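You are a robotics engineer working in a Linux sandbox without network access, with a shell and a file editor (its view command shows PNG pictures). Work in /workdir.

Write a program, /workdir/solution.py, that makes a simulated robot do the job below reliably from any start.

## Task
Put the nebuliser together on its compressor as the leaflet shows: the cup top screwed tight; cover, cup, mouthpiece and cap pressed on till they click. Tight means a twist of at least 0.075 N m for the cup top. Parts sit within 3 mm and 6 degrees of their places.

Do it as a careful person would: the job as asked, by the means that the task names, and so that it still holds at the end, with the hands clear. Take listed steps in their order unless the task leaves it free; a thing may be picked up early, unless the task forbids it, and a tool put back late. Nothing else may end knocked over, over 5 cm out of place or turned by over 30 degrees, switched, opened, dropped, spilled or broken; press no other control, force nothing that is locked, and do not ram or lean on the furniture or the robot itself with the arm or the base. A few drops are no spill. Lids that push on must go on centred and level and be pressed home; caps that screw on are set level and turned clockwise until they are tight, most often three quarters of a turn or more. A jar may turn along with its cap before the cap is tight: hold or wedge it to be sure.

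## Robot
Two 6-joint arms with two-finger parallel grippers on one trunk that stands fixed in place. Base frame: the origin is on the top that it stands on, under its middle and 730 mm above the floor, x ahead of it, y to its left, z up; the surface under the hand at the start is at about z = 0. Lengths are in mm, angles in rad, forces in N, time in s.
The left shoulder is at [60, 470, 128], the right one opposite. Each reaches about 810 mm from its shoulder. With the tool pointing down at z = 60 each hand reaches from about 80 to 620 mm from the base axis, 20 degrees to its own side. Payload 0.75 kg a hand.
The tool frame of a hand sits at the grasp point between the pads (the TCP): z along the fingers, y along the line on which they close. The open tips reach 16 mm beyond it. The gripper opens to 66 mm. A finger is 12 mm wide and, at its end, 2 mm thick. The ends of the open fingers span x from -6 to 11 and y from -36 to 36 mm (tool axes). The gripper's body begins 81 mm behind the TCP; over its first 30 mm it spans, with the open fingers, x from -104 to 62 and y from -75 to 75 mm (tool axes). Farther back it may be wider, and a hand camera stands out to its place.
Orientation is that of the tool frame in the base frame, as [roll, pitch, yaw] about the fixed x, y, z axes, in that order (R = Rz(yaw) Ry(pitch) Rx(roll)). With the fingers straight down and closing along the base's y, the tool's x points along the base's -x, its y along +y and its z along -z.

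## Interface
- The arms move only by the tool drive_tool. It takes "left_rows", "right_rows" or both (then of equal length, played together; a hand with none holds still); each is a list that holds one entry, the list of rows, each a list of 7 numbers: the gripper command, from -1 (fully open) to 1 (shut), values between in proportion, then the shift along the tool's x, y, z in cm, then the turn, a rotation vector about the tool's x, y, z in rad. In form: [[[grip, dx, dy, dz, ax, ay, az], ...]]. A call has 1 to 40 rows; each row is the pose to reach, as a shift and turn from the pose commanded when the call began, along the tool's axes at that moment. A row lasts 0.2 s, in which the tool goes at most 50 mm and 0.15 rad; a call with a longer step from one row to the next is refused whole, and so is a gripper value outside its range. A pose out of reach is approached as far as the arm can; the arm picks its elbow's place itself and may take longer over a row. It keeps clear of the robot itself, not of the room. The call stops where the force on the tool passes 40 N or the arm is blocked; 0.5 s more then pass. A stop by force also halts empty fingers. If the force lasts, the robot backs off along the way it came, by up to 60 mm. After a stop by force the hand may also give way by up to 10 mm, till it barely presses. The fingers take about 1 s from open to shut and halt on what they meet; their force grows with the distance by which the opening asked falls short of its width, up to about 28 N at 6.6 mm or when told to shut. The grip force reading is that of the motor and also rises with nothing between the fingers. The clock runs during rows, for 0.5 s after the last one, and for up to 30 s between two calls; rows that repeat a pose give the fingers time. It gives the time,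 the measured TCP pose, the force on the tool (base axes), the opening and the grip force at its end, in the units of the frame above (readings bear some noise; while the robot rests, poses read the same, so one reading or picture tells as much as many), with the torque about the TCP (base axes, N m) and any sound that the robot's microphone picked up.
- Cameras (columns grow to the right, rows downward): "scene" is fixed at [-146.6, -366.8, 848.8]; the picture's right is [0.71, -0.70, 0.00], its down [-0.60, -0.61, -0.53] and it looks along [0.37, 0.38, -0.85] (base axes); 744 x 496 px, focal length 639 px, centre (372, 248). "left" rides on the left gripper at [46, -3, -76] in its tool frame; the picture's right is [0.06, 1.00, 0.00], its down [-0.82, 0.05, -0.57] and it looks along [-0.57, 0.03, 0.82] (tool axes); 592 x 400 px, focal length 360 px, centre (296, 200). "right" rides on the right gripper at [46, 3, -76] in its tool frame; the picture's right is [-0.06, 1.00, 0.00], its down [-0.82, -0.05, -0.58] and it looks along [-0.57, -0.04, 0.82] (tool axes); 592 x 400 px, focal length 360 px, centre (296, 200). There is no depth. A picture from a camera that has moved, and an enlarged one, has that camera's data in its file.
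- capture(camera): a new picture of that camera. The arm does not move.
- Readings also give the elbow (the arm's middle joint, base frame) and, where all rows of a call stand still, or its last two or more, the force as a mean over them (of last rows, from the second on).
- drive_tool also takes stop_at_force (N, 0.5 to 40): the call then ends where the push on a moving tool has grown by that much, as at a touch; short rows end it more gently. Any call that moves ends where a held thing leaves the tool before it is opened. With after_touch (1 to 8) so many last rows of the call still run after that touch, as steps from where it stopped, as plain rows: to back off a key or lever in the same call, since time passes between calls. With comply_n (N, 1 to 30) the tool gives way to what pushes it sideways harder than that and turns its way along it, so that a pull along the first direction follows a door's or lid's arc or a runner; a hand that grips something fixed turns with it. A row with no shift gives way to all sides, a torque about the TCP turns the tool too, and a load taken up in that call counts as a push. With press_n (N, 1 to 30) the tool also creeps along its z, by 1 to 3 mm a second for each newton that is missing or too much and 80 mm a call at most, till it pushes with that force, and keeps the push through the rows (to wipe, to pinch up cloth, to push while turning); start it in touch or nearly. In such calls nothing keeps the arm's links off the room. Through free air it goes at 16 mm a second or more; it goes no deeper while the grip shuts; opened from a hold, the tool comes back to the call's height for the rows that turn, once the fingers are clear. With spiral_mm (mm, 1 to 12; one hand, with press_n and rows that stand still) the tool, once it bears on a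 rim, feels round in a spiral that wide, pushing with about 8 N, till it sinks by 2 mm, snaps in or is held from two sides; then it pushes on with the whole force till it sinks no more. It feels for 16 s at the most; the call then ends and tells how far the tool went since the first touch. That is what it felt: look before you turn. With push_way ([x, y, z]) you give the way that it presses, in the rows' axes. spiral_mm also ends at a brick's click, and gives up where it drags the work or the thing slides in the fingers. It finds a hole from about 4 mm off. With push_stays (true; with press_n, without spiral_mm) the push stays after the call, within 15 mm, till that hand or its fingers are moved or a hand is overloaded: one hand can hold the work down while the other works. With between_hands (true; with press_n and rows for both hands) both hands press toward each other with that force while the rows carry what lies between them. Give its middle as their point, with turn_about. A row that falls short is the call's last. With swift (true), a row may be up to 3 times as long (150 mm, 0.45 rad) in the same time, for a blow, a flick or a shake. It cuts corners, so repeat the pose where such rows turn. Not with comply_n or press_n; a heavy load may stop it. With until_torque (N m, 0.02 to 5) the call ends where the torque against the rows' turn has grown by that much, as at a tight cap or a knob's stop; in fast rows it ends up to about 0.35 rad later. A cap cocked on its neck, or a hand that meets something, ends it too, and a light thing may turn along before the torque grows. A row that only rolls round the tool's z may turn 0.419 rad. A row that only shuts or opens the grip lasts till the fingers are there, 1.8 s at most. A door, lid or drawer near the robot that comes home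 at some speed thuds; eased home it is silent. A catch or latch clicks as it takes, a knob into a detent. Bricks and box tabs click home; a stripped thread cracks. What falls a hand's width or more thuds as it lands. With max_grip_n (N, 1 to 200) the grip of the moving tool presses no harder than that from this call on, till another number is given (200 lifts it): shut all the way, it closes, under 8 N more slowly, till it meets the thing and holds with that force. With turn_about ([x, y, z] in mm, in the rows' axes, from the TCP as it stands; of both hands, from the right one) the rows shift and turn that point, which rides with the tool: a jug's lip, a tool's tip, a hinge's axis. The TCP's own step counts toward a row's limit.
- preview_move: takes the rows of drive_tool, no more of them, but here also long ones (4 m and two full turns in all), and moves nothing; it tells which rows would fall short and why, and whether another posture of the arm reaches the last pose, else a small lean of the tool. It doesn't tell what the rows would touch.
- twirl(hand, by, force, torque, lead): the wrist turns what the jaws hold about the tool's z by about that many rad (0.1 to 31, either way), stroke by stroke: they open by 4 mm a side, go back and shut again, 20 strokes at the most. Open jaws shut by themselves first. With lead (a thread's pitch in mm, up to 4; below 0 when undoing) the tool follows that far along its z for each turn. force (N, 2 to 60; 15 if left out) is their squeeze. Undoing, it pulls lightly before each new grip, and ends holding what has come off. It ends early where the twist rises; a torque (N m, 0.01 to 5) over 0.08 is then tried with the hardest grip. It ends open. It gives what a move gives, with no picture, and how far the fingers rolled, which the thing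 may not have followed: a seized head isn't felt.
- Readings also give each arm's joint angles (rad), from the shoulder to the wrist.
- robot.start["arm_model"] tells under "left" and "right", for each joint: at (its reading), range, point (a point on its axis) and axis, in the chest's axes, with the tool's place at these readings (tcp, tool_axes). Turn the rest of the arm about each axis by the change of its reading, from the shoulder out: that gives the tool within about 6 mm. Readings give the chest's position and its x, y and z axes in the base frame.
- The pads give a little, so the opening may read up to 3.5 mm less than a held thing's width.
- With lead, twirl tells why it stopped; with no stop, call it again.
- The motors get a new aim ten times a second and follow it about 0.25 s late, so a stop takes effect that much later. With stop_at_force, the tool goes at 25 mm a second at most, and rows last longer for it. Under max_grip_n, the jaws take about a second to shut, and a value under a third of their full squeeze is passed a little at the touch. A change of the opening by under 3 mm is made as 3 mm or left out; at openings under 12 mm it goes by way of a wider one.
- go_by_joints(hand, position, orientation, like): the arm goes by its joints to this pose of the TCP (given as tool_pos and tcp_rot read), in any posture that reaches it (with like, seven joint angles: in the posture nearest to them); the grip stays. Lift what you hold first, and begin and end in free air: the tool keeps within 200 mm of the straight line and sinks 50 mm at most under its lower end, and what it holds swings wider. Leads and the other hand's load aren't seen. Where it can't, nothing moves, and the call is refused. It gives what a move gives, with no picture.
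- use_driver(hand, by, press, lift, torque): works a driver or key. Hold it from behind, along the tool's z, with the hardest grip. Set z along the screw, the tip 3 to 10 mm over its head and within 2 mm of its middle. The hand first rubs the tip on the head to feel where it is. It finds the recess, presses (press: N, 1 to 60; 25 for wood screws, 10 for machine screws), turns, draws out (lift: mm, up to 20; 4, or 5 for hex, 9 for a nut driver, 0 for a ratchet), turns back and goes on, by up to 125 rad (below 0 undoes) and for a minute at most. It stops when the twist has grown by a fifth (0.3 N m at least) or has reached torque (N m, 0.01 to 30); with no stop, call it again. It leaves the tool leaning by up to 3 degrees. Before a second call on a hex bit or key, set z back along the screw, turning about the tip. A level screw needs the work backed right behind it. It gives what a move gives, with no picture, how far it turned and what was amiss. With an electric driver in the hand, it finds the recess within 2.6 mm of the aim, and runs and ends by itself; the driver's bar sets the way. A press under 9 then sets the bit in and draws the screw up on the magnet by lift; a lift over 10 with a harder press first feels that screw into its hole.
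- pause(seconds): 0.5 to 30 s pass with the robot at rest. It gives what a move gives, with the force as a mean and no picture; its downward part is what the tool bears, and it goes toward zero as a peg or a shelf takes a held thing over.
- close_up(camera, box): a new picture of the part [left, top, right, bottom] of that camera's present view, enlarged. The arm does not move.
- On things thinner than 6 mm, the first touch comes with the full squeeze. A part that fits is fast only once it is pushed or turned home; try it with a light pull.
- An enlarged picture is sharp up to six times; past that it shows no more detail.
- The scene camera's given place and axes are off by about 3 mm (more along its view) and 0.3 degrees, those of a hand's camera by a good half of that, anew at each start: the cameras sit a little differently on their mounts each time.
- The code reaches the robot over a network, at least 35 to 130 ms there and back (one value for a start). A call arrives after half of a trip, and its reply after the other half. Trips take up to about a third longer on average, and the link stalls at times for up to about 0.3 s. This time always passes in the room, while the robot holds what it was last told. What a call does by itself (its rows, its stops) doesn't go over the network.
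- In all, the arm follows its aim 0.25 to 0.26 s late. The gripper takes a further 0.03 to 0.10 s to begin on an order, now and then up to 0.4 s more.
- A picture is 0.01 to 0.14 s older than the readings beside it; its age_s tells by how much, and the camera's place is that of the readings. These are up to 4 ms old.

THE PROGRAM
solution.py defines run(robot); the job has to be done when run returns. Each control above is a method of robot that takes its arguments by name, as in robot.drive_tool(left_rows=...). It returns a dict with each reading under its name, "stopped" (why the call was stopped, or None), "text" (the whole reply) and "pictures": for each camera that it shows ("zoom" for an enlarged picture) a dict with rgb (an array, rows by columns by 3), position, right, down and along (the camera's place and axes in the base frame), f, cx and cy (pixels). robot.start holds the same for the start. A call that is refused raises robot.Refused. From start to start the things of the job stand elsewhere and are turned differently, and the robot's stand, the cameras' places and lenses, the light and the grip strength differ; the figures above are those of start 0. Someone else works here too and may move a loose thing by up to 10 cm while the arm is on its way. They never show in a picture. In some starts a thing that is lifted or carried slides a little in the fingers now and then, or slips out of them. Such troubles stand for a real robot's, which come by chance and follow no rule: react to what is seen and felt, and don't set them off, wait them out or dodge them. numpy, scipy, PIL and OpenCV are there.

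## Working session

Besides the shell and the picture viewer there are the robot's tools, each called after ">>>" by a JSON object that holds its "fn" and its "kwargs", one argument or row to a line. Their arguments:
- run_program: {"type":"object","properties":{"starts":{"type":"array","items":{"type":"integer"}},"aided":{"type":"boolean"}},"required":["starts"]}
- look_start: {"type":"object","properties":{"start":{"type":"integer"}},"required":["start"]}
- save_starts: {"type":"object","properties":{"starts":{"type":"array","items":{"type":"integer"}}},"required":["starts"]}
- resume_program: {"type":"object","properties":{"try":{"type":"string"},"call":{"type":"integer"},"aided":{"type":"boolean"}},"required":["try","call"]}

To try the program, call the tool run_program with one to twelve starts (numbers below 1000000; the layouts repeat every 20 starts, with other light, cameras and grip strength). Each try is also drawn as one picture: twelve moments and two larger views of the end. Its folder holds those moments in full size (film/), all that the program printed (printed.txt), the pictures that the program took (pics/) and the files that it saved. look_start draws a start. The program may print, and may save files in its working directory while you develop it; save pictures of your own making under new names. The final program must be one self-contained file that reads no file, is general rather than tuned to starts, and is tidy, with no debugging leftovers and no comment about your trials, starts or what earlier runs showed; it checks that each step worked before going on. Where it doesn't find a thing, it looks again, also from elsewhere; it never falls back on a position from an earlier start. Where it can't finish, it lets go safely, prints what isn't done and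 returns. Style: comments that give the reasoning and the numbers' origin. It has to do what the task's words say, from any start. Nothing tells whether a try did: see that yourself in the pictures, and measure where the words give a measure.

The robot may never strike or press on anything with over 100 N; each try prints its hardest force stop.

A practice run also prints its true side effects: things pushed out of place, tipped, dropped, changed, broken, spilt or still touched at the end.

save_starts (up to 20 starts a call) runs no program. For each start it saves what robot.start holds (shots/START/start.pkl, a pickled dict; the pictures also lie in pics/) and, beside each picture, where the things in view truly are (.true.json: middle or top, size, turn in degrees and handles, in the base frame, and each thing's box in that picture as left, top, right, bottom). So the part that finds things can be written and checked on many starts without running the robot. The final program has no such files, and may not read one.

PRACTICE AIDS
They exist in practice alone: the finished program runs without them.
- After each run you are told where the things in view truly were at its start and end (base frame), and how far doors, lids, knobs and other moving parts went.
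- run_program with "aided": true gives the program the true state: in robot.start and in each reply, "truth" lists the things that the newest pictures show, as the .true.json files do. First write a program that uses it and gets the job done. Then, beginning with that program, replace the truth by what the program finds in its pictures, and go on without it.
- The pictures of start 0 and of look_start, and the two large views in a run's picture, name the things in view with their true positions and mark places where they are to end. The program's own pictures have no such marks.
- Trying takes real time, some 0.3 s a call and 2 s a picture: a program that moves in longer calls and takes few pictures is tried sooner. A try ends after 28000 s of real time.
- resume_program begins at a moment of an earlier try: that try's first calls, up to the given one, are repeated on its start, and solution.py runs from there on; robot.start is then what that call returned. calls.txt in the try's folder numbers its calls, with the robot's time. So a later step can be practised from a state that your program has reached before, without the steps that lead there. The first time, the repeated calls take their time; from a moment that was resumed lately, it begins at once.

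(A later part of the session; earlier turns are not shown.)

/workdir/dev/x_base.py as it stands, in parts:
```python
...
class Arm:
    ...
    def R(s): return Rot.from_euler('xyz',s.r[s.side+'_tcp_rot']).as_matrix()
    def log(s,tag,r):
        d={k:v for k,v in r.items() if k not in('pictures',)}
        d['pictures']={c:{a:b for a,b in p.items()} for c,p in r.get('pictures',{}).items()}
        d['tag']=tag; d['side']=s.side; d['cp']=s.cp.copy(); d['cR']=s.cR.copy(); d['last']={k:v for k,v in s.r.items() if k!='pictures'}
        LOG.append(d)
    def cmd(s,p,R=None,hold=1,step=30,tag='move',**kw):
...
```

View /workdir/pics/m.png

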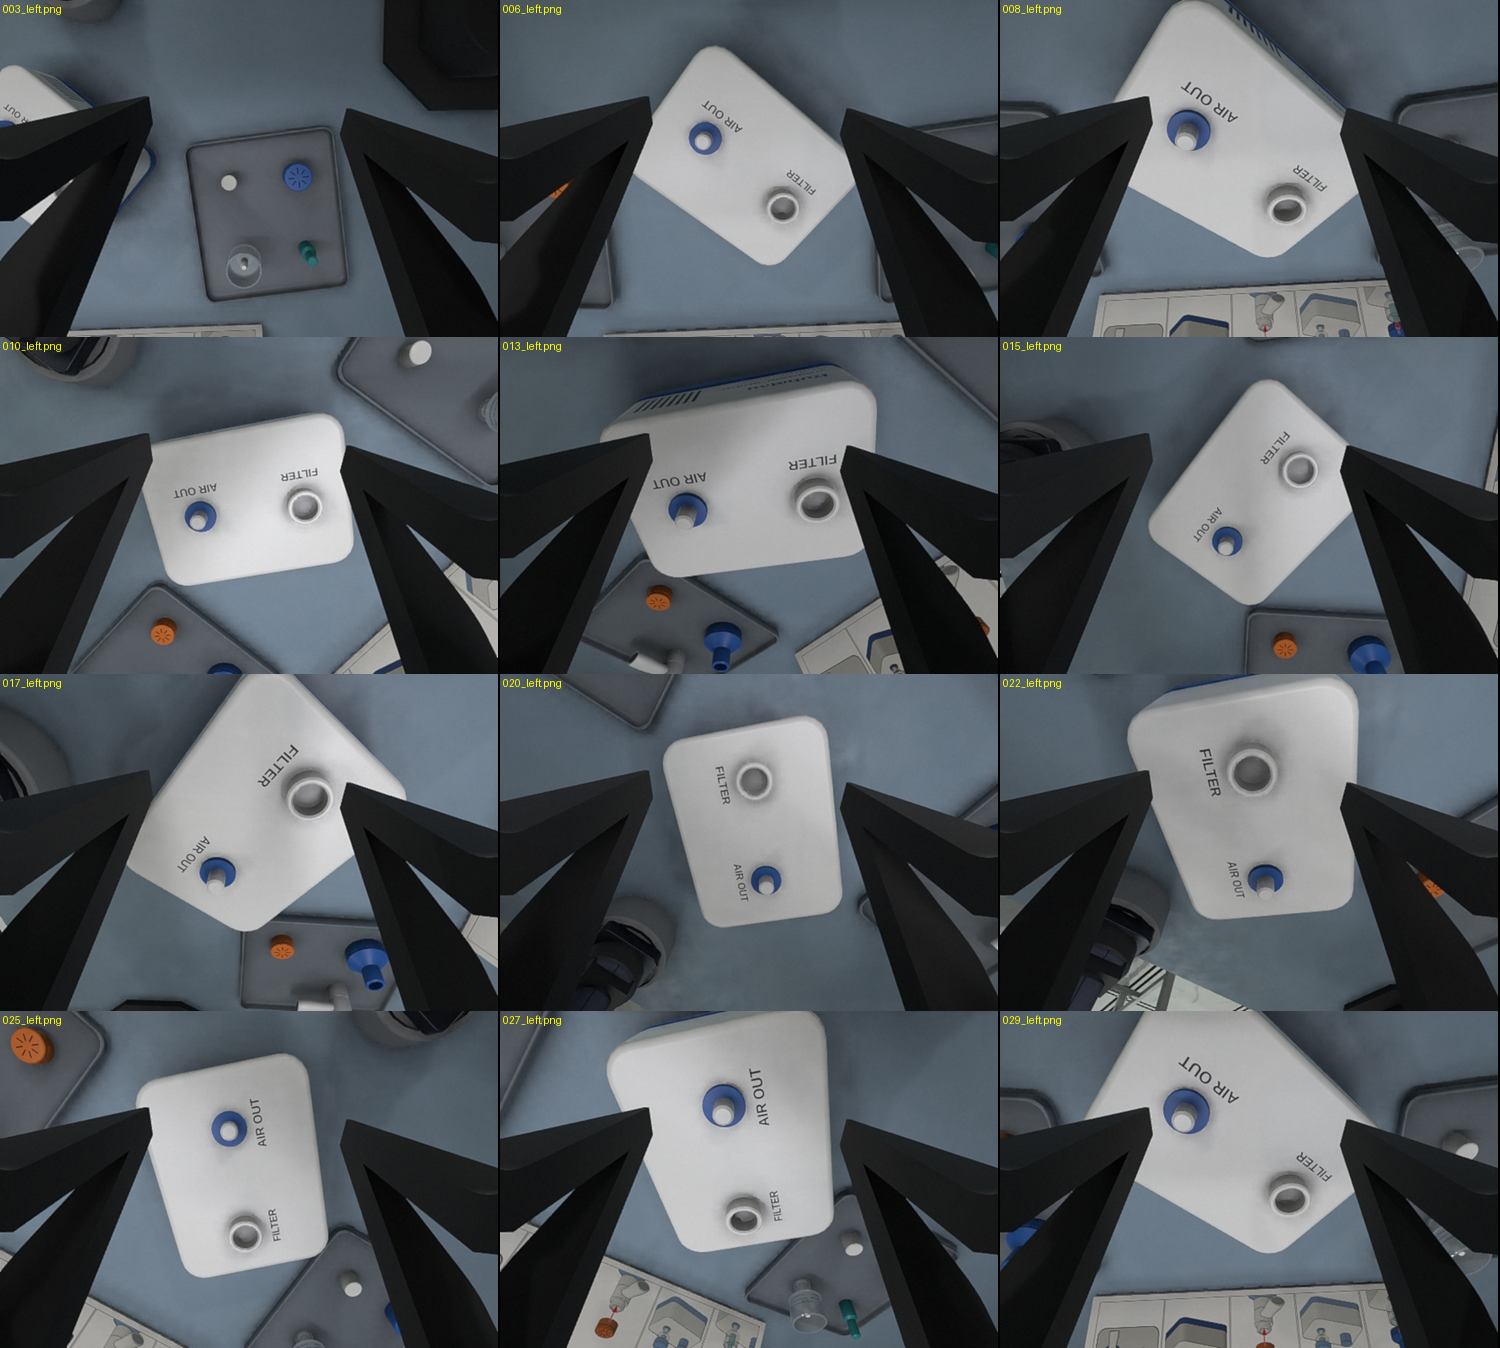

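```bash
cd /workdir; cat dev/x_base.py > solution.py; cat >> solution.py <<'EOF'
def run(robot):
    T={t['name']:t for t in robot.start['truth']}
    L=Arm(robot,'left'); R=Arm(robot,'right')
    L.cmd([330,430,250]); R.cmd([330,-470,300])
    p=robot.start['pictures']['scene']
    def proj(X):
        d=np.array(X)-p['position']; return p['cx']+p['f']*d@p['right']/(d@p['along']),p['cy']+p['f']*d@p['down']/(d@p['along']), d@p['along']
    c=T['nebuliser compressor']; y=np.radians(c['yaw']); e=np.array([np.cos(y),np.sin(y),0])
    T['socket']=dict(centre=np.array(c['centre'])-45*e+[0,0,36],size=[30]); T['outlet']=dict(centre=np.array(c['centre'])+38*e+[0,0,36],size=[30])
    out={'truth':T}
    for n,t in T.items():
        if 'leaflet' in n: continue
        u,v,z=proj(t['centre'])
        h=max(max(t['size'])*0.7*p['f']/z,41)
        box=[int(max(0,u-1.5*h)),int(max(0,v-h)),int(min(744,u+1.5*h)),int(min(496,v+h))]
        out[n]=robot.close_up(camera='scene',box=box)['pictures']['zoom']
    pickle.dump(out,open('zoom.pkl','wb'))
EOF
```

```text
(no output)
```

>>> {"fn": "run_program", "kwargs": {
  "starts": [8,14,7,13,1,17],
  "aided": true
}}

```text
start 8: the program ran to its end; ended at 7 s after 14 calls; force stops 0; side effects: none; picture: runs/005_start8/film.png
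truly, at the start (base frame, mm): nebuliser compressor middle [213.0, -18.0, 49.0], turned -130.0 degrees; air filter middle [249.0, 174.0, 15.0], turned -83.0 degrees; baffle middle [337.0, 272.0, 29.0], turned -83.0 degrees; filter cover middle [242.0, 258.0, 18.0], turned -83.0 degrees; nebuliser cup middle [345.0, 192.0, 32.0], turned -83.0 degrees; cup top middle [351.0, -234.0, 27.0], turned -93.0 degrees; mouthpiece middle [307.0, -316.0, 29.0], turned -93.0 degrees; valve cap middle [247.0, -220.0, 12.0], turned -89.0 degrees; filter tray middle [295.0, 222.0, 7.0], turned -83.0 degrees; mouthpiece tray middle [301.0, -272.0, 7.0], turned -93.0 degrees; nebuliser leaflet middle [545.0, 7.0, 133.0], turned -88.0 degrees
truly, at the end (base frame, mm): nebuliser compressor middle [213.0, -18.0, 49.0], turned -130.0 degrees; air filter middle [249.0, 174.0, 15.0], turned -83.0 degrees; baffle middle [337.0, 272.0, 29.0], turned -83.0 degrees; filter cover middle [242.0, 258.0, 18.0], turned -83.0 degrees; nebuliser cup middle [345.0, 192.0, 32.0], turned -83.0 degrees; cup top middle [351.0, -234.0, 27.0], turned -93.0 degrees; mouthpiece middle [307.0, -316.0, 29.0], turned -93.0 degrees; valve cap middle [247.0, -220.0, 12.0], turned -89.0 degrees; filter tray middle [295.0, 222.0, 7.0], turned -83.0 degrees; mouthpiece tray middle [301.0, -272.0, 7.0], turned -93.0 degrees
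move left t 2.6 cmd [330. 430. 250.] err [ 2.5 -2.3 -1.9] [-0.03  0.8  -0.09] F [10.4, -1.3, 4.6] 
move right t 5.8 cmd [ 330. -470.  300.] err [ 2.1 -1.3 -5.9] [0.32 1.6  0.09] F [0.5, 0.8, -7.2]

start 14: the program ran to its end; ended at 8 s after 14 calls; force stops 0; side effects: none; picture: runs/005_start14/film.png
truly, at the start (base frame, mm): nebuliser compressor middle [304.0, -12.0, 49.0], turned 114.0 degrees; air filter middle [238.0, 166.0, 15.0], turned -88.0 degrees; baffle middle [336.0, 255.0, 29.0], turned -88.0 degrees; filter cover middle [240.0, 250.0, 18.0], turned -88.0 degrees; nebuliser cup middle [336.0, 175.0, 32.0], turned -88.0 degrees; cup top middle [346.0, -227.0, 27.0], turned -87.0 degrees; mouthpiece middle [310.0, -313.0, 29.0], turned -87.0 degrees; valve cap middle [241.0, -223.0, 12.0], turned -83.0 degrees; filter tray middle [289.0, 209.0, 7.0], turned -88.0 degrees; mouthpiece tray middle [300.0, -269.0, 7.0], turned -87.0 degrees; nebuliser leaflet middle [542.0, 20.0, 133.0], turned -95.0 degrees
truly, at the end (base frame, mm): nebuliser compressor middle [304.0, -12.0, 49.0], turned 114.0 degrees; air filter middle [238.0, 166.0, 15.0], turned -88.0 degrees; baffle middle [336.0, 255.0, 29.0], turned -88.0 degrees; filter cover middle [240.0, 250.0, 18.0], turned -88.0 degrees; nebuliser cup middle [336.0, 175.0, 32.0], turned -88.0 degrees; cup top middle [346.0, -227.0, 27.0], turned -87.0 degrees; mouthpiece middle [310.0, -313.0, 29.0], turned -87.0 degrees; valve cap middle [241.0, -223.0, 12.0], turned -83.0 degrees; filter tray middle [289.0, 209.0, 7.0], turned -88.0 degrees; mouthpiece tray middle [300.0, -269.0, 7.0], turned -87.0 degrees
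move left t 2.8 cmd [330. 430. 250.] err [0.8 2.9 1.8] [ 0.26  0.8  -0.21] F [9.6, -1.5, 4.7] 
move right t 6.0 cmd [ 330. -470.  300.] err [ 3.3  0.8 -6.2] [0.09 1.6  0.2 ] F [-1.4, 0.7, -7.4]

start 7: the program ran to its end; ended at 8 s after 14 calls; force stops 0; side effects: none; picture: runs/005_start7/film.png
truly, at the start (base frame, mm): nebuliser compressor middle [320.0, -76.0, 49.0], turned -84.0 degrees; air filter middle [295.0, 170.0, 15.0], turned -85.0 degrees; baffle middle [387.0, 264.0, 29.0], turned -85.0 degrees; filter cover middle [292.0, 254.0, 18.0], turned -85.0 degrees; nebuliser cup middle [392.0, 184.0, 32.0], turned -85.0 degrees; cup top middle [403.0, -294.0, 27.0], turned -98.0 degrees; mouthpiece middle [353.0, -371.0, 29.0], turned -98.0 degrees; valve cap middle [301.0, -271.0, 12.0], turned -93.0 degrees; filter tray middle [343.0, 216.0, 7.0], turned -85.0 degrees; nebuliser leaflet middle [610.0, 33.0, 133.0], turned -83.0 degrees; mouthpiece tray middle [350.0, -327.0, 7.0], turned -98.0 degrees
truly, at the end (base frame, mm): nebuliser compressor middle [320.0, -76.0, 49.0], turned -84.0 degrees; air filter middle [295.0, 170.0, 15.0], turned -85.0 degrees; baffle middle [387.0, 264.0, 29.0], turned -85.0 degrees; filter cover middle [292.0, 254.0, 18.0], turned -85.0 degrees; nebuliser cup middle [392.0, 184.0, 32.0], turned -85.0 degrees; cup top middle [403.0, -294.0, 27.0], turned -98.0 degrees; mouthpiece middle [353.0, -371.0, 29.0], turned -98.0 degrees; valve cap middle [301.0, -271.0, 12.0], turned -93.0 degrees; filter tray middle [343.0, 216.0, 7.0], turned -85.0 degrees; mouthpiece tray middle [350.0, -327.0, 7.0], turned -98.0 degrees
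move left t 3.2 cmd [330. 430. 250.] err [ 2.8 -0.8 -1. ] [-0.09  0.52 -0.21] F [8.5, -2.1, 3.7] 
move right t 6.4 cmd [ 330. -470.  300.] err [-0.1  0.4 -2.6] [0.32 0.97 0.32] F [-5.2, 0.9, -7.4]

start 13: the program ran to its end; ended at 6 s after 14 calls; force stops 0; side effects: none; picture: runs/005_start13/film.png
truly, at the start (base frame, mm): nebuliser compressor middle [161.0, -63.0, 49.0], turned -66.0 degrees; air filter middle [187.0, 175.0, 15.0], turned -97.0 degrees; baffle middle [297.0, 247.0, 29.0], turned -97.0 degrees; filter cover middle [202.0, 258.0, 18.0], turned -97.0 degrees; nebuliser cup middle [285.0, 168.0, 32.0], turned -97.0 degrees; cup top middle [295.0, -262.0, 27.0], turned -77.0 degrees; mouthpiece middle [276.0, -353.0, 29.0], turned -77.0 degrees; valve cap middle [192.0, -278.0, 12.0], turned -72.0 degrees; nebuliser leaflet middle [517.0, -111.0, 133.0], turned -94.0 degrees; mouthpiece tray middle [257.0, -312.0, 7.0], turned -77.0 degrees; filter tray middle [244.0, 210.0, 7.0], turned -97.0 degrees
truly, at the end (base frame, mm): nebuliser compressor middle [161.0, -63.0, 49.0], turned -66.0 degrees; air filter middle [187.0, 175.0, 15.0], turned -97.0 degrees; baffle middle [297.0, 247.0, 29.0], turned -97.0 degrees; filter cover middle [202.0, 258.0, 18.0], turned -97.0 degrees; nebuliser cup middle [285.0, 168.0, 32.0], turned -97.0 degrees; cup top middle [295.0, -262.0, 27.0], turned -77.0 degrees; valve cap middle [192.0, -278.0, 12.0], turned -72.0 degrees; filter tray middle [244.0, 210.0, 7.0], turned -97.0 degrees; mouthpiece tray middle [257.0, -312.0, 7.0], turned -77.0 degrees
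move left t 3.0 cmd [330. 430. 250.] err [ 4.3  0.4 -0.2] [ 0.04  0.8  -0.21] F [8.2, -1.8, 3.2] 
move right t 5.7 cmd [ 330. -470.  300.] err [ 3.3  0.  -3.4] [0.09 1.09 0.2 ] F [-2.5, 1.2, -6.1]

start 1: the program ran to its end; ended at 8 s after 14 calls; force stops 0; side effects: none; picture: runs/005_start1/film.png
truly, at the start (base frame, mm): nebuliser compressor middle [294.0, -89.0, 49.0], turned -180.0 degrees; air filter middle [287.0, 130.0, 15.0], turned -90.0 degrees; baffle middle [387.0, 216.0, 29.0], turned -90.0 degrees; filter cover middle [291.0, 214.0, 18.0], turned -90.0 degrees; nebuliser cup middle [385.0, 136.0, 32.0], turned -90.0 degrees; cup top middle [357.0, -267.0, 27.0], turned -101.0 degrees; mouthpiece middle [301.0, -342.0, 29.0], turned -101.0 degrees; valve cap middle [256.0, -238.0, 12.0], turned -97.0 degrees; filter tray middle [339.0, 172.0, 7.0], turned -90.0 degrees; mouthpiece tray middle [302.0, -297.0, 7.0], turned -101.0 degrees; nebuliser leaflet middle [579.0, -102.0, 133.0], turned -89.0 degrees
truly, at the end (base frame, mm): nebuliser compressor middle [294.0, -89.0, 49.0], turned -180.0 degrees; air filter middle [287.0, 130.0, 15.0], turned -90.0 degrees; baffle middle [387.0, 216.0, 29.0], turned -90.0 degrees; filter cover middle [291.0, 214.0, 18.0], turned -90.0 degrees; nebuliser cup middle [385.0, 136.0, 32.0], turned -90.0 degrees; cup top middle [357.0, -267.0, 27.0], turned -101.0 degrees; mouthpiece middle [301.0, -342.0, 29.0], turned -101.0 degrees; valve cap middle [256.0, -238.0, 12.0], turned -97.0 degrees; mouthpiece tray middle [302.0, -297.0, 7.0], turned -101.0 degrees; filter tray middle [339.0, 172.0, 7.0], turned -90.0 degrees
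move left t 3.0 cmd [330. 430. 250.] err [ 2.9  0.2 -2. ] [ 0.09  0.92 -0.21] F [9.6, -2.7, 5.5] 
move right t 6.0 cmd [ 330. -470.  300.] err [ 1.6  2.2 -5.8] [0.03 1.49 0.21] F [-1.6, 0.5, -6.7]

start 17: the program ran to its end; ended at 7 s after 14 calls; force stops 0; side effects: none; picture: runs/005_start17/film.png
truly, at the start (base frame, mm): nebuliser compressor middle [217.0, -52.0, 49.0], turned 18.0 degrees; air filter middle [219.0, 138.0, 15.0], turned -76.0 degrees; baffle middle [295.0, 246.0, 29.0], turned -76.0 degrees; filter cover middle [202.0, 220.0, 18.0], turned -76.0 degrees; nebuliser cup middle [313.0, 168.0, 32.0], turned -76.0 degrees; cup top middle [336.0, -284.0, 27.0], turned -88.0 degrees; mouthpiece middle [299.0, -370.0, 29.0], turned -88.0 degrees; valve cap middle [231.0, -280.0, 12.0], turned -84.0 degrees; mouthpiece tray middle [289.0, -326.0, 7.0], turned -88.0 degrees; filter tray middle [259.0, 191.0, 7.0], turned -76.0 degrees; nebuliser leaflet middle [522.0, 0.0, 133.0], turned -90.0 degrees
truly, at the end (base frame, mm): nebuliser compressor middle [217.0, -52.0, 49.0], turned 18.0 degrees; air filter middle [219.0, 138.0, 15.0], turned -76.0 degrees; baffle middle [295.0, 246.0, 29.0], turned -76.0 degrees; filter cover middle [202.0, 220.0, 18.0], turned -76.0 degrees; nebuliser cup middle [313.0, 168.0, 32.0], turned -76.0 degrees; cup top middle [336.0, -284.0, 27.0], turned -88.0 degrees; mouthpiece middle [299.0, -370.0, 29.0], turned -88.0 degrees; valve cap middle [231.0, -280.0, 12.0], turned -84.0 degrees; mouthpiece tray middle [289.0, -326.0, 7.0], turned -88.0 degrees; filter tray middle [259.0, 191.0, 7.0], turned -76.0 degrees
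move left t 3.2 cmd [330. 430. 250.] err [ 3.3 -0.4 -1.7] [ 0.03  0.97 -0.38] F [10.2, -1.7, 4.8] 
move right t 5.9 cmd [ 330. -470.  300.] err [ 2.4  0.9 -4. ] [0.2  1.32 0.43] F [-1.4, 0.9, -8.3]
```

```bash
cd /workdir; cat > dev/prof.py <<'EOF'
import pickle,numpy as np,cv2,sys
def rect(p,c,z0,W=70,H=80,S=7):
    d=np.array(c[:2])-p['position'][:2]; d/=np.linalg.norm(d); e=np.array([d[1],-d[0]])
    a,z=np.meshgrid(np.arange(W*S)/S-W/2,z0+H-np.arange(H*S)/S)
    X=np.dstack([c[0]+a*e[0],c[1]+a*e[1],z])-p['position']
    u=p['cx']+p['f']*X@p['right']/(X@p['along'])-.5; v=p['cy']+p['f']*X@p['down']/(X@p['along'])-.5
    im=cv2.remap(p['rgb'],u.astype('f4'),v.astype('f4'),cv2.INTER_CUBIC)
    im=np.clip(255*(im/255.)**0.6*1.15,0,255).astype('u1')
    for k in range(-30,31,10): cv2.line(im,(int((k+W/2)*S),0),(int((k+W/2)*S),10),(255,255,0))
    for k in range(z0,z0+H,10): cv2.line(im,(0,(z0+H-k)*S),(10,(z0+H-k)*S),(255,255,0)); cv2.putText(im,str(k),(12,(z0+H-k)*S+4),0,.4,(255,255,0))
    return im
Z=pickle.load(open('runs/005_start14/zoom.pkl','rb')); Z7=pickle.load(open('runs/005_start7/zoom.pkl','rb'))
ims=[]
for n,z in [('air filter',Z),('baffle',Z),('filter cover',Z),('nebuliser cup',Z7),('cup top',Z),('mouthpiece',Z),('valve cap',Z),('socket',Z),('outlet',Z)]:
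    t=z['truth'][n]; c=np.array(t['centre'],float)
    if n=='mouthpiece': y=np.radians(t['yaw']); c[:2]+=22*np.array([-np.sin(y),np.cos(y)])
    ims.append(rect(z[n],c,50 if n in('socket','outlet') else -10 if n!='nebuliser cup' else 0))
cv2.imwrite('pics/m.png',np.vstack([np.hstack(ims[i:i+3]) for i in(0,3,6)])[:,:,::-1])
EOF
python3 dev/prof.py
```

```text
(no output)
```

View /workdir/pics/m.png

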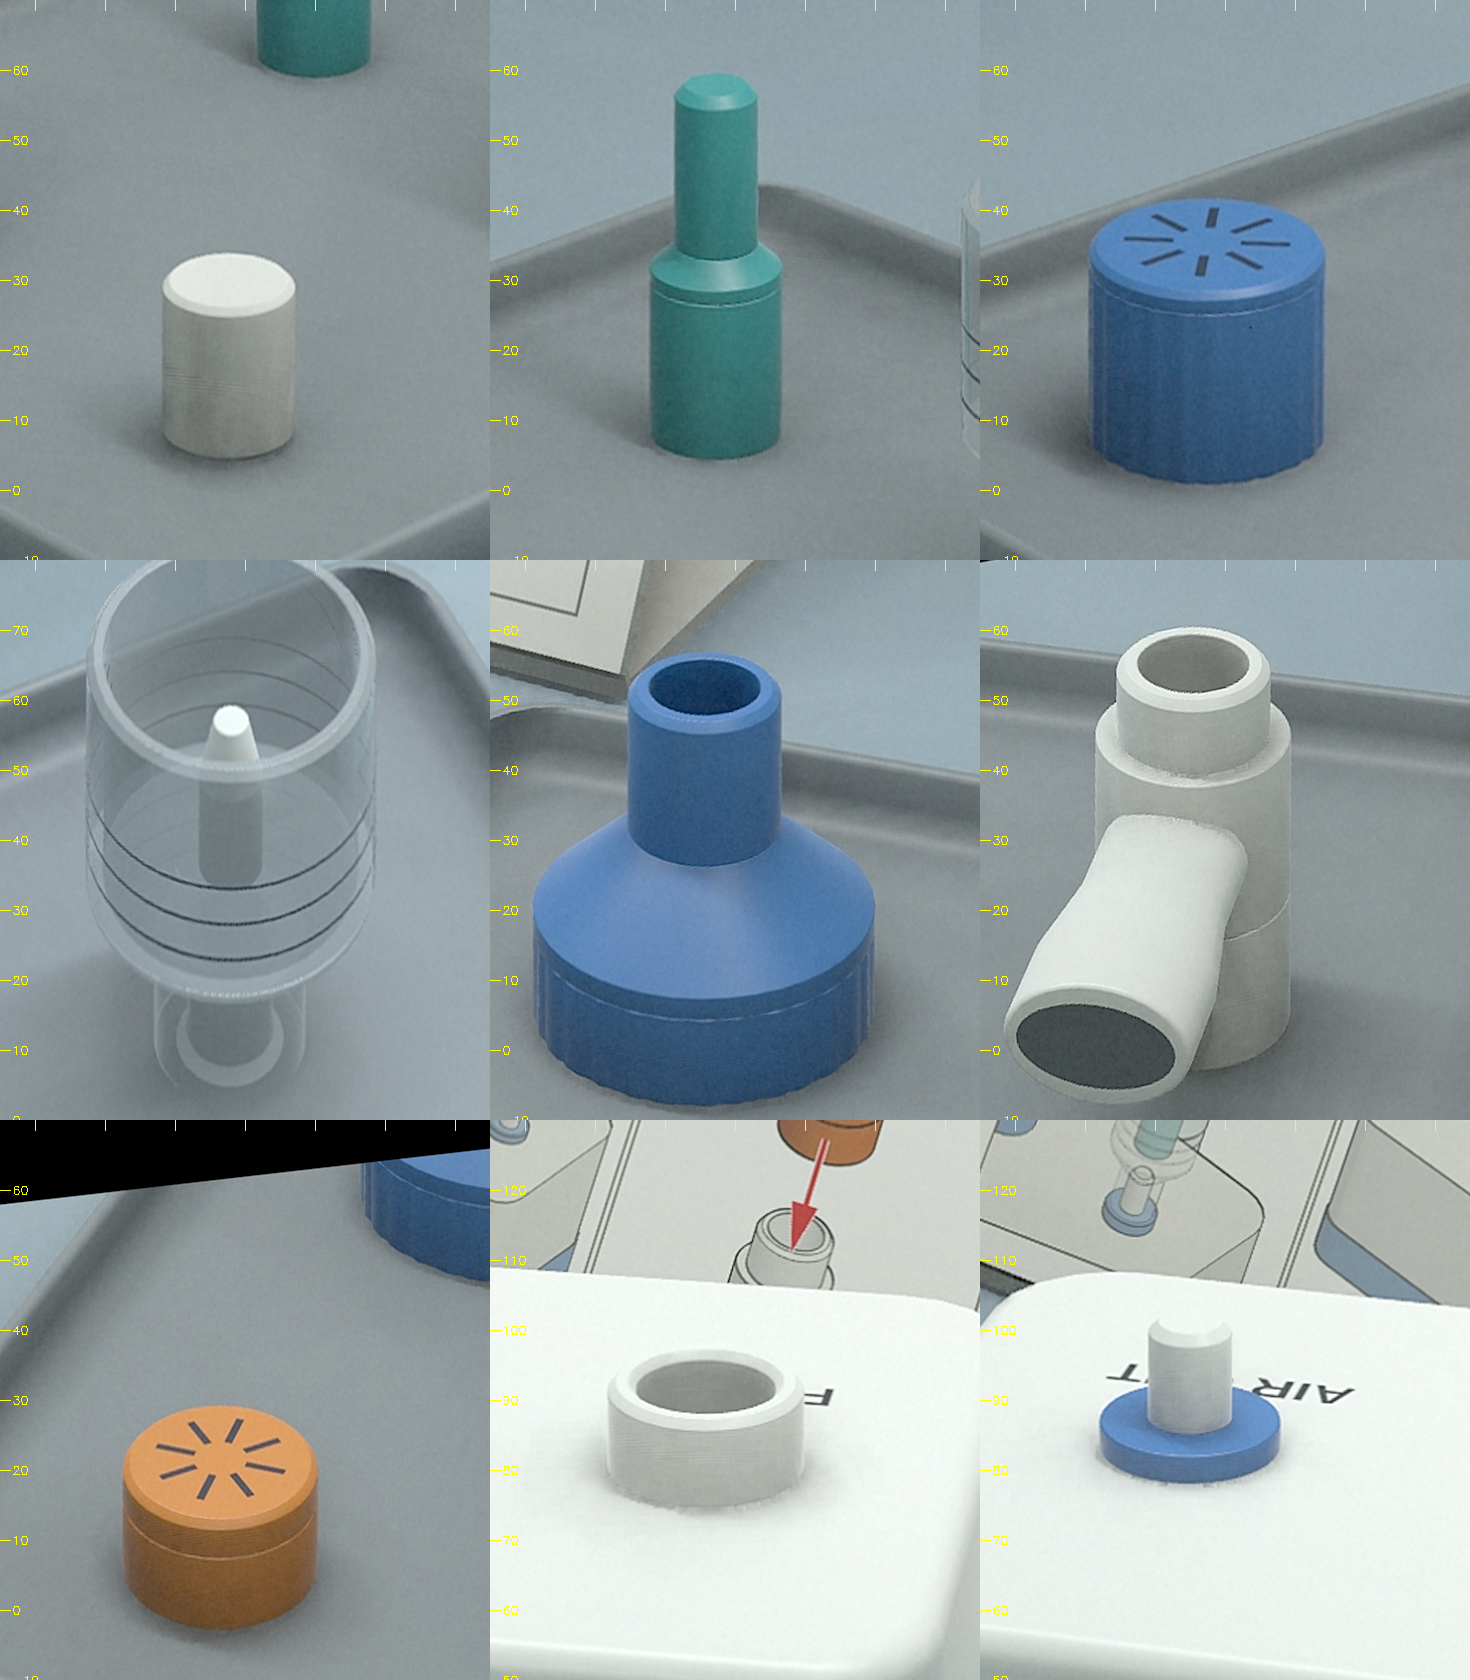

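```bash
cd /workdir; df -h . | tail -1; cat > dev/vis0.py <<'EOF'
import numpy as np, cv2
from scipy.spatial.transform import Rotation as Rot
from scipy.optimize import least_squares
def pose(R=None,t=(0,0,0)):
    T=np.eye(4)
    if R is not None: T[:3,:3]=R
    T[:3,3]=t; return T
def rotz(a): return Rot.from_rotvec([0,0,a]).as_matrix()
def turn(w): return Rot.from_rotvec(w).as_matrix()
def rvec(R): return Rot.from_matrix(R[:3,:3]).as_rotvec()
inv=np.linalg.inv
def apply(T,X): return np.asarray(X)@T[:3,:3].T+T[:3,3]
class View:
    def __init__(s,p):
        s.rgb=p['rgb']; s.f=p['f']; s.c=np.array([p['cx'],p['cy']])-.5
        s.pose=pose(Rot.from_matrix(np.array([p['right'],p['down'],p['along']]).T).as_matrix(),p['position'])
        s.im=cv2.GaussianBlur(s.rgb.astype('f4'),(0,0),0.7)
    def px(s,X): return s.c+s.f*X[...,:2]/X[...,2:]
def lathe_edges(prof,eye,at=(0,0,0),rings=(),step=1.5):
    at=np.array(at,float); e=eye-at; P=[];T=[]
    for r,z in list(prof)+list(rings):
        a=np.linspace(0,2*np.pi,48,endpoint=False)
        P.append(np.c_[r*np.cos(a),r*np.sin(a),z+0*a]); T.append(np.c_[-np.sin(a),np.cos(a),0*a])
    d=np.hypot(*e[:2]); a0=np.arctan2(e[1],e[0])
    for (r0,z0),(r1,z1) in zip(prof,prof[1:]):
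        if z1-z0<2.5: continue
        c=np.clip((r0+(r1-r0)/(z1-z0)*(e[2]-z0))/d,-1,1)
        for a in(a0+np.arccos(c),a0-np.arccos(c)):
            p0=np.array([r0*np.cos(a),r0*np.sin(a),z0]);p1=np.array([r1*np.cos(a),r1*np.sin(a),z1])
            k=np.linspace(.1,.9,8)[:,None]
            P.append((p0+k*(p1-p0))*([1,1,1] if abs(c)<1 else [0,0,1])); T.append(np.tile((p1-p0)/np.linalg.norm(p1-p0),(8,1)))
    return np.vstack(P)+at,np.vstack(T)
def lathe_hides(prof,P,eye,at=(0,0,0)):
    r,z=np.array(prof).T; d=eye-P; d/=np.linalg.norm(d,axis=1)[:,None]
    Q=(P-at)[:,None]+d[:,None]*np.arange(.3,70,.7)[:,None]
    return (np.hypot(Q[...,0],Q[...,1])<np.interp(Q[...,2],z+1e-6*np.arange(len(z)),r,left=0,right=0)-.05).any(1)
def rrect(a,b,r,n=(40,30,10)):
    P=[];N=[]
    for k,(sx,sy) in enumerate([(1,1),(-1,1),(-1,-1),(1,-1)]):
        an=k*np.pi/2+np.linspace(0,np.pi/2,n[2]); nn=np.c_[np.cos(an),np.sin(an)]
        c=np.array([sx*(a-r),sy*(b-r)]); P.append(c+r*nn); N.append(nn)
        c2=c*([-1,1] if k%2==0 else [1,-1]); t=np.linspace(0,1,n[k%2]+2)[1:-1,None]
        P.append(c+t*(c2-c)+r*nn[-1]); N.append(np.tile(nn[-1],(len(t),1)))
    return np.vstack(P),np.vstack(N)
def fillet_edges(a,b,rc,rf,z,eye,lo=0,hi=np.pi/2):
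    P,N=rrect(a-rf,b-rf,rc-rf)
    u=((eye[:2]-P)*N).sum(1); w=eye[2]-z; d=np.hypot(u,w)
    ph=np.arctan2(w,u)-np.arccos(rf/d)
    ok=(ph>lo)&(ph<hi)
    return np.c_[P+rf*np.cos(ph)[:,None]*N,z+rf*np.sin(ph)],np.c_[-N[:,1],N[:,0],0*u],ok
def search(v,Xc,Tc,reach,dark=True):
    u=v.px(Xc); t=v.px(Xc+.1*Tc)-u; t/=np.linalg.norm(t,axis=1)[:,None]+1e-12; n=np.c_[t[:,1],-t[:,0]]
    k=np.arange(-reach-2,reach+2.01,.5)
    pr=0
    for o in(-1.5,0,1.5):
        g=(u[:,None]+n[:,None]*k[:,None]+o*t[:,None]).astype('f4')
        pr=pr+cv2.remap(v.im,g[...,0],g[...,1],cv2.INTER_LINEAR,borderMode=cv2.BORDER_REPLICATE)/3
    G=np.linalg.norm(pr[:,4:]-pr[:,:-4],axis=2); k=k[2:-2]
    pk=(G[:,1:-1]>=G[:,:-2])&(G[:,1:-1]>G[:,2:])
    S=pk*np.sqrt(G[:,1:-1])*np.exp(-.5*(k[1:-1]/(reach*.8))**2)
    j=S.argmax(1)+1; i=np.arange(len(j)); a,b,c=G[i,j-1],G[i,j],G[i,j+1]
    off=k[j]+.25*(a-c)/np.minimum(a-2*b+c,-1e-6)
    h,w=v.im.shape[:2]
    ok=(S.max(1)>0)&(b>9)&(u>3).all(1)&(u<[w-4,h-4]).all(1)
    if dark: ok&=pr.max(2).min(1)>45
    return u+off[:,None]*n,n,ok
def draw(v,Xc,ok=None,s=2):
    im=cv2.resize(v.rgb,None,fx=s,fy=s,interpolation=cv2.INTER_CUBIC)
    for i,p in enumerate((v.px(Xc)+.5)*s-.5):
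        if abs(p).max()<5000: cv2.circle(im,tuple(np.round(p).astype(int)),1,(0,255,0) if ok is None or ok[i] else (255,0,0),-1)
    return im
EOF
cat > dev/dims1.py <<'EOF'
import sys,pickle,glob; sys.path.insert(0,'dev')
from vis0 import *
D=dict(a=85,b=65,rc=22,rf=8,top=80,sx=-45,sy=5,ox=38,oy=5,sr=14,sc=1.2,sh=12,si=10,dr=13,dh=4,pr=6,pc=1.5,ph=18)
def comp(D,eye):
    t=D['top']
    P,T,ok=fillet_edges(D['a'],D['b'],D['rc'],D['rf'],t-D['rf'],eye)
    s=[(D['sr'],0),(D['sr'],D['sh']-D['sc']),(D['sr']-D['sc'],D['sh'])]; sa=(D['sx'],D['sy'],t)
    o=[(D['dr'],0),(D['dr'],D['dh']),(D['pr'],D['dh']),(D['pr'],D['ph']-D['pc']),(D['pr']-D['pc'],D['ph'])]; oa=(D['ox'],D['oy'],t)
    P1,T1=lathe_edges(s,eye,sa,[(D['si'],D['sh'])]); P2,T2=lathe_edges(o,eye,oa)
    vis=lambda:np.r_[ok,~lathe_hides(s,P1,eye,sa),~lathe_hides(o,P2,eye,oa)]
    return np.vstack([P,P1,P2]),np.vstack([T,T1,T2]),vis
if __name__=='__main__':
  S=[]
  for f in sorted(glob.glob('runs/005*/zoom.pkl')):
    Z=pickle.load(open(f,'rb')); t=Z['truth']['nebuliser compressor']
    vs=[View(Z[n]) for n in('nebuliser compressor','socket','outlet')]
    S.append([vs,inv(vs[0].pose)@pose(rotz(np.radians(t['yaw'])),[*t['centre'][:2],0])])
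  for it,mm in enumerate([7,5,3,2,2,1.5,1,1,.7,.5,.5,.5]):
    free=[] if it<2 else ['rc','rf','sx','sy','ox','oy'] if it<6 else [k for k in D if k not in('top',)]
    M=[]
    for vs,T in S:
        P,Tg,vis=comp(D,inv(T)[:3,3]); vis=vis(); m=[]
        for v in vs:
            q,n,ok=search(v,apply(T,P),Tg@T[:3,:3].T,max(1.5,mm*v.f/T[2,3]),False); m.append((q,n,ok&vis))
        M.append(m)
    def res(x):
        d={**D,**dict(zip(free,x[6*len(S):]))}; r=[]
        for i,((vs,T),m) in enumerate(zip(S,M)):
            T2=T@pose(turn(x[6*i:6*i+3]/100),x[6*i+3:6*i+6]); P=apply(T2,comp(d,inv(T2)[:3,3])[0])
            for v,(q,n,ok) in zip(vs,m): r.append(((v.px(P)-q)*n).sum(1)[ok])
            W=vs[0].pose@T2; r.append(np.tile([W[2,3]/30,W[0,2]/.02,W[1,2]/.02],100))
        return np.concatenate(r)
    o=least_squares(res,np.r_[np.zeros(6*len(S)),[D[k] for k in free]],loss='soft_l1',f_scale=.5,max_nfev=15); x=o.x
    D.update(zip(free,x[6*len(S):]))
    for i,s in enumerate(S): s[1]=s[1]@pose(turn(x[6*i:6*i+3]/100),x[6*i+3:6*i+6])
  print(it,np.median(abs(o.fun)),{k:round(float(v),2) for k,v in D.items()})
  for vs,T in S: W=vs[0].pose@T; print(W[:3,3].round(1),np.degrees(Rot.from_matrix(W[:3,:3]).as_euler('xyz')).round(2))
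  ims=[]
  for vs,T in S[:4]:
    P,Tg,vis=comp(D,inv(T)[:3,3]); ims.append(draw(vs[0],apply(T,P)[vis()],s=1))
  cv2.imwrite('pics/m.png',np.vstack([np.hstack(ims[:2]),np.hstack(ims[2:])])[:,:,::-1])
EOF
time python3 dev/dims1.py
```

```text
/dev/vda        252G  1.6G   80G   2% /
11 0.28136154349652587 {'a': 83.23, 'b': 63.29, 'rc': 19.71, 'rf': 3.87, 'top': 80.0, 'sx': -44.34, 'sy': 4.32, 'ox': 40.05, 'oy': -0.28, 'sr': 13.37, 'sc': 1.11, 'sh': 11.36, 'si': 9.88, 'dr': 12.77, 'dh': 3.98, 'pr': 5.91, 'pc': 1.44, 'ph': 17.75}
[ 309.1 -108.   -38.1] [-1.5000e-01 -1.2000e-01 -1.7716e+02]
[161.8 -65.2  -2.2] [ -0.08  -0.33 -66.44]
[298.4 -11.8   4.7] [ 1.1000e-01 -2.7000e-01  1.1387e+02]
[210.1 -33.7  10.8] [ 0.69 -0.32 18.6 ]
[325.3 -73.7   2.4] [-1.200e-01 -1.000e-02 -8.388e+01]
[207.4 -18.7   6. ] [-7.0000e-02 -1.8000e-01 -1.2986e+02]
real	0m20.785s
user	0m29.443s
sys	0m0.192s
```

View /workdir/pics/m.png

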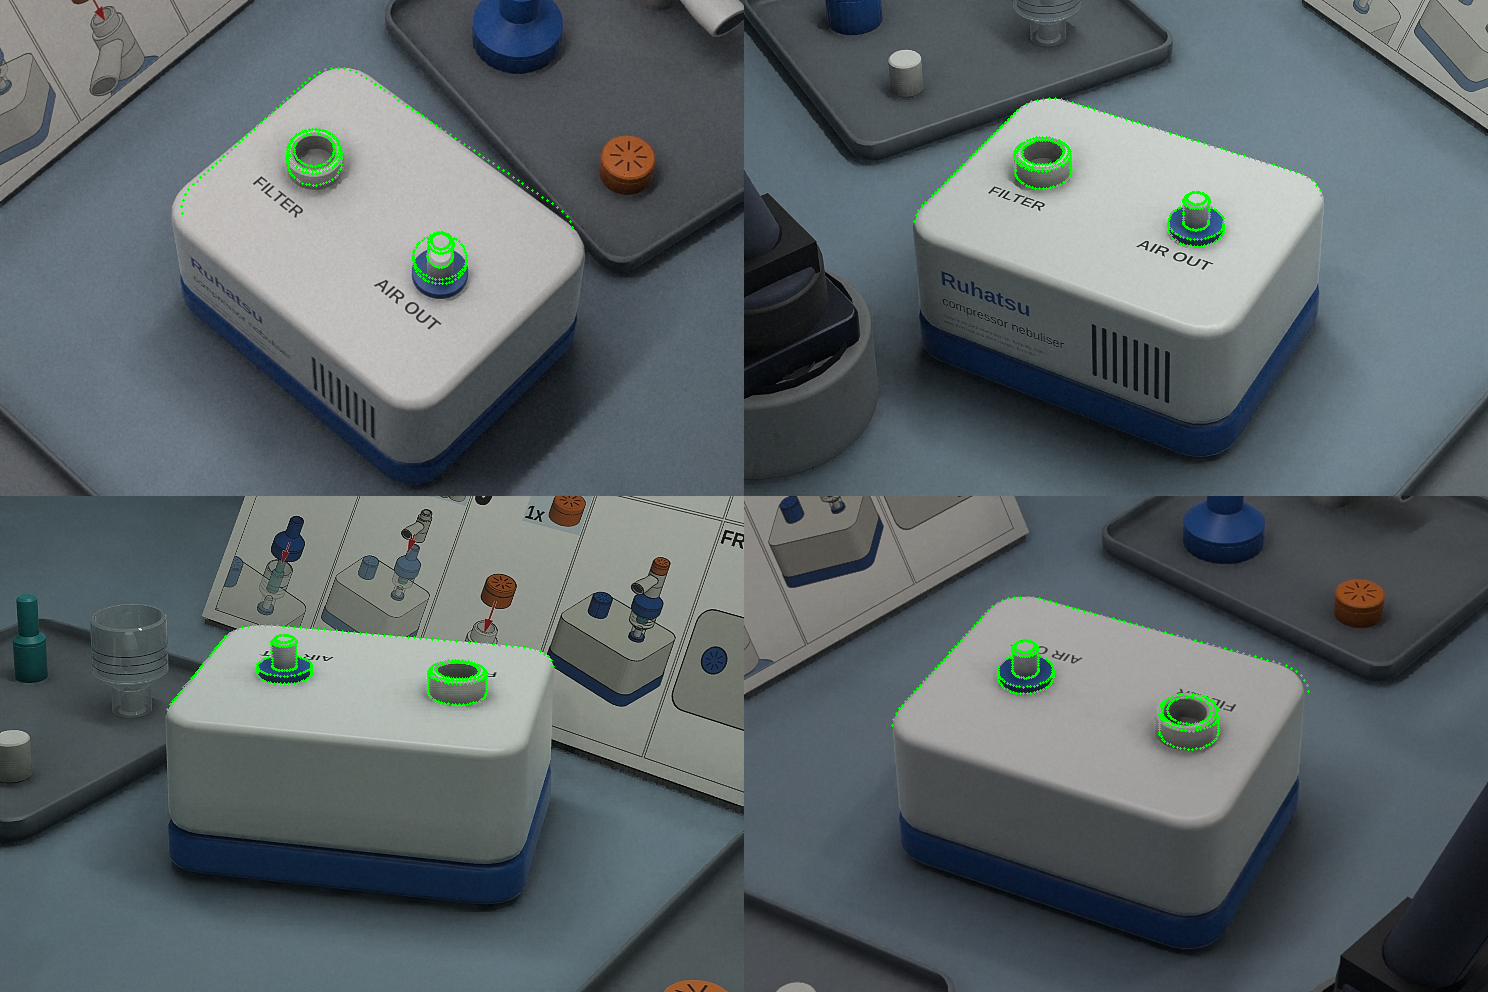

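```bash
cd /workdir; cat > dev/dims2.py <<'EOF'
import sys,pickle,glob; sys.path.insert(0,'dev')
from vis0 import *
from dims1 import comp,D
D.update(a=84,b=64,rc=20,rf=5,sx=-45,sy=5,ox=40,oy=0)
LOG=pickle.load(open('runs/004_start8/log.pkl','rb'))
W=pose(rotz(np.radians(-130)),[213,-18,0])
S=[]
for d in LOG:
    if 'snap' not in d['tag'] or d['cp'][2]>290: continue
    v=View(d['pictures'][d['side']]); T=inv(v.pose)@W
    g=v.im.min(2); gx=cv2.Sobel(cv2.GaussianBlur(g,(0,0),3),-1,1,0); gy=cv2.Sobel(cv2.GaussianBlur(g,(0,0),3),-1,0,1)
    fm=cv2.dilate((v.im.max(2)<50).astype('u1'),np.ones((13,13)))>0; gx[fm]=0; gy[fm]=0
    P,N=rrect(82,62,20); P=np.c_[P,78+0*P[:,0]]; N=np.c_[N,0*P[:,0]]
    a=np.linspace(0,6.28,60); n=np.c_[np.cos(a),np.sin(a),0*a]; P=np.r_[P,n*13+[40,0,83]]; N=np.r_[N,-n]
    G=np.radians(np.stack(np.meshgrid(*[np.arange(-7,7.1,.7)]*2,np.arange(-6,6.1,2)),-1).reshape(-1,3)); Rs=turn(G)
    u=v.px(apply(T,P)@Rs.transpose(0,2,1)).astype('f4'); n=v.px(apply(T,P+N))-v.px(apply(T,P)); n/=np.linalg.norm(n,axis=1)[:,None]
    sc=-(cv2.remap(gx,u[...,0],u[...,1],1)*n[:,0]+cv2.remap(gy,u[...,0],u[...,1],1)*n[:,1]).sum(1)
    S.append([v,pose(Rs[sc.argmax()])@T,d])
def solve(S,free,mm):
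    M=[]
    for v,T,_ in S:
        P,Tg,vis=comp(D,inv(T)[:3,3]); q,n,ok=search(v,apply(T,P),Tg@T[:3,:3].T,mm); M.append((q,n,ok&vis()))
    def r1(i,x,d):
        v,T,_=S[i]; q,n,ok=M[i]; T2=T@pose(turn(x[:3]/100),x[3:]); return ((v.px(apply(T2,comp(d,inv(T2)[:3,3])[0]))-q)*n).sum(1)[ok]
    Js=[];rs=[]
    for i in range(len(S)):
        r=r1(i,np.zeros(6),D); J=np.zeros((len(r),6*len(S)+len(free)))
        for k in range(6): J[:,6*i+k]=(r1(i,np.eye(6)[k]*.01,D)-r)/.01
        for k,f in enumerate(free): J[:,6*len(S)+k]=(r1(i,np.zeros(6),{**D,f:D[f]+.01})-r)/.01
        Js.append(J); rs.append(r)
    J=np.vstack(Js); r=np.concatenate(rs); x=np.zeros(J.shape[1])
    for _ in range(6):
        w=1/(1+((r+J@x)/(mm/4))**2); x=-np.linalg.solve((J.T*w)@J+1e-2*np.eye(len(x)),(J.T*w)@r)
    for i,s in enumerate(S): s[1]=s[1]@pose(turn(x[6*i:6*i+3]/100),x[6*i+3:6*i+6])
    for k,f in enumerate(free): D[f]+=x[6*len(S)+k]
    return np.median(abs(r+J@x))
for it,mm in enumerate([10,8,6,5,4,3,3,2,2,1.5,1.5,1.5]):
    e=solve(S,[] if it<1 else ['rc','sx','sy','ox','oy'] if it<4 else [k for k in D if k not in('top','a')],mm)
print(e,{k:round(float(v),2) for k,v in D.items()})
out=[]
for v,T,d in S:
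    s=d['side']; tool=pose(Rot.from_euler('xyz',d['last'][s+'_tcp_rot']).as_matrix(),d['last'][s+'_tool_pos'])
    mount=inv(tool)@v.pose; true=W@inv(T)@inv(mount)
    print(s,d['tag'],tool[:3,3],'dp',(true-tool)[:3,3].round(1),'dw',np.degrees(rvec(true@inv(tool))).round(2),'dw_tool',np.degrees(rvec(inv(tool)@true)).round(2))
    out.append((s,d['last'][s+'_joint angles'],tool,true,mount))
pickle.dump(out,open('dev/cal004.pkl','wb'))
ims=[]
for v,T,_ in S[2:4]:
    P,Tg,vis=comp(D,inv(T)[:3,3]); ims.append(draw(v,apply(T,P)[vis()],s=2))
cv2.imwrite('pics/m.png',np.vstack(ims)[:,:,::-1])
EOF
time python3 dev/dims2.py | tr -s ' '
```

```text
0.17422172690206555 {'a': 84.0, 'b': 64.0, 'rc': 20.38, 'rf': 4.93, 'top': 80.0, 'sx': -44.71, 'sy': 4.88, 'ox': 39.84, 'oy': -0.1, 'sr': 13.59, 'sc': 0.04, 'sh': 10.94, 'si': 9.95, 'dr': 12.84, 'dh': 4.26, 'pr': 5.97, 'pc': 1.5, 'ph': 18.12}
left snap [163. -17.7 227.3] dp [0.5 3. 7.2] dw [-1.61 1.55 -3.85] dw_tool [0.38 1.48 4.18]
left snap [152.4 -17.8 166.1] dp [-0.4 2.4 5.6] dw [-0.18 1.98 -3.67] dw_tool [0.18 1.85 3.74]
left snap [180.9 20.1 226. ] dp [1.2 3.6 6.7] dw [-1.14 2.68 -3.92] dw_tool [1.43 0.8 4.6 ]
left snap [176.1 27.4 168.9] dp [-0.5 2.9 5.7] dw [-0.16 2. -3.58] dw_tool [1.53 1.1 3.64]
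left snap [210.5 32.9 226.6] dp [0.5 2.7 5.6] dw [-0.21 2.74 -3.81] dw_tool [ 1.44 -0.2 4.47]
left snap [213.5 40.7 168.4] dp [-0.5 2.5 5.7] dw [-0.04 1.67 -3.51] dw_tool [ 1.54 -0.02 3.57]
left snap [250.5 14.2 226.3] dp [-0.4 3.1 4.3] dw [ 0.51 2.19 -3.63] dw_tool [ 0.62 -1.29 4.02]
left snap [259.7 20.6 165.7] dp [-0.1 2.8 5.6] dw [-0.34 1.4 -3.37] dw_tool [ 0.58 -1.18 3.42]
left snap [174.6 -51.7 212.8] dp [0.9 3.4 7. ] dw [-1.46 0.99 -3.85] dw_tool [-0.61 1.55 3.89]
left snap [165. -54.1 176.2] dp [-0.2 2.5 5.9] dw [-0.47 1.71 -3.78] dw_tool [-0.72 1.57 3.81]
left snap [171.2 -18.9 165.8] dp [-0.6 2.4 5.6] dw [-0.27 2.01 -3.74] dw_tool [0.24 1.87 3.81]
left stepsnap [181.2 -17. 167.6] dp [-0.8 2.5 5.7] dw [-0.33 1.93 -3.68] dw_tool [0.31 1.82 3.74]
left stepsnap [190.7 -16.4 173.7] dp [-0.8 2.6 5.7] dw [-0.33 1.91 -3.76] dw_tool [0.31 1.83 3.8 ]
left stepsnap [183.3 -17.8 170.3] dp [-0.6 2.4 5.6] dw [-0.33 1.92 -3.71] dw_tool [0.31 1.83 3.76]
left stepsnap [172. -18.3 165.4] dp [-0.5 2.5 5.7] dw [-0.24 2.01 -3.74] dw_tool [0.22 1.88 3.81]
left stepsnap [171. -9.1 165.8] dp [-0.6 2.8 5.8] dw [-0.29 2.04 -3.73] dw_tool [0.26 1.91 3.8 ]
left stepsnap [170.7 0.4 166.1] dp [-0.7 2.5 5.8] dw [-0.28 2.06 -3.7 ] dw_tool [0.25 1.94 3.77]
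left stepsnap [172.4 -5.5 174.8] dp [-0.6 2.7 5.6] dw [-0.29 1.96 -3.73] dw_tool [0.28 1.9 3.76]
left stepsnap [172.1 -14.6 174.8] dp [-0.5 2.8 5.9] dw [-0.25 1.93 -3.75] dw_tool [0.24 1.87 3.78]
left stepsnap [172. -15.5 185.2] dp [-0.4 2.8 5.8] dw [-0.28 1.92 -3.81] dw_tool [0.27 1.86 3.84]
left stepsnap [172.2 -15.9 194.7] dp [-0.8 2.9 5.8] dw [-0.31 1.85 -3.78] dw_tool [0.31 1.79 3.8 ]
left stepsnap [172.8 -17.2 186.1] dp [-0.7 2.8 5.6] dw [-0.3 1.91 -3.8 ] dw_tool [0.29 1.86 3.83]
left stepsnap [172.3 -16.6 171.5] dp [-0.5 2.6 5.8] dw [-0.26 1.96 -3.71] dw_tool [0.23 1.87 3.76]
right snap [160.6 -22.6 226.8] dp [ 3.6 -5.7 0.1] dw [-1.82 1.62 0.25] dw_tool [1.82 1.62 0.27]
right snap [152.4 -18.7 169.7] dp [ 4.4 -5.8 -1.6] dw [-1.92 1.65 -0.72] dw_tool [1.91 1.68 0.69]
right snap [179.8 -57.2 228.4] dp [ 2.3 -5.1 0.7] dw [-1.88 1.52 -0.02] dw_tool [0.05 2.42 0.02]
right snap [174.6 -64.7 173.3] dp [ 1.8 -5.5 -1.1] dw [-1.96 1.55 -0.65] dw_tool [0.04 2.51 0.62]
right snap [210.2 -69.7 228.2] dp [ 0.6 -6.4 0.2] dw [-1.7 1.47 -0.48] dw_tool [-1.55 1.69 0.02]
right snap [212.3 -78.3 173.8] dp [ 0.2 -5.9 -1.7] dw [-1.59 1.53 -0.71] dw_tool [-1.55 1.58 0.67]
right snap [250. -52.3 228.3] dp [ 1. -7.8 -1.7] dw [-1.58 1.56 -0.89] dw_tool [-2.38 -0.2 0.18]
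right snap [259.7 -56.6 172. ] dp [ 0. -7.2 -0.8] dw [-1.45 1.66 -0.54] dw_tool [-2.18 -0.35 0.5 ]
right snap [175.2 14.3 219.2] dp [ 4.9 -6. -0.8] dw [-1.76 1.87 0.15] dw_tool [2.49 0.32 0.56]
right snap [165. 17.5 179.5] dp [ 6.2 -6.6 -1.6] dw [-1.9 1.89 -0.68] dw_tool [2.67 0.25 0.67]
right snap [172.2 -17.4 170.2] dp [ 4.4 -5.8 -1.3] dw [-1.9 1.79 -0.74] dw_tool [1.89 1.82 0.7 ]
real	0m11.384s
user	0m14.450s
sys	0m0.639s
```

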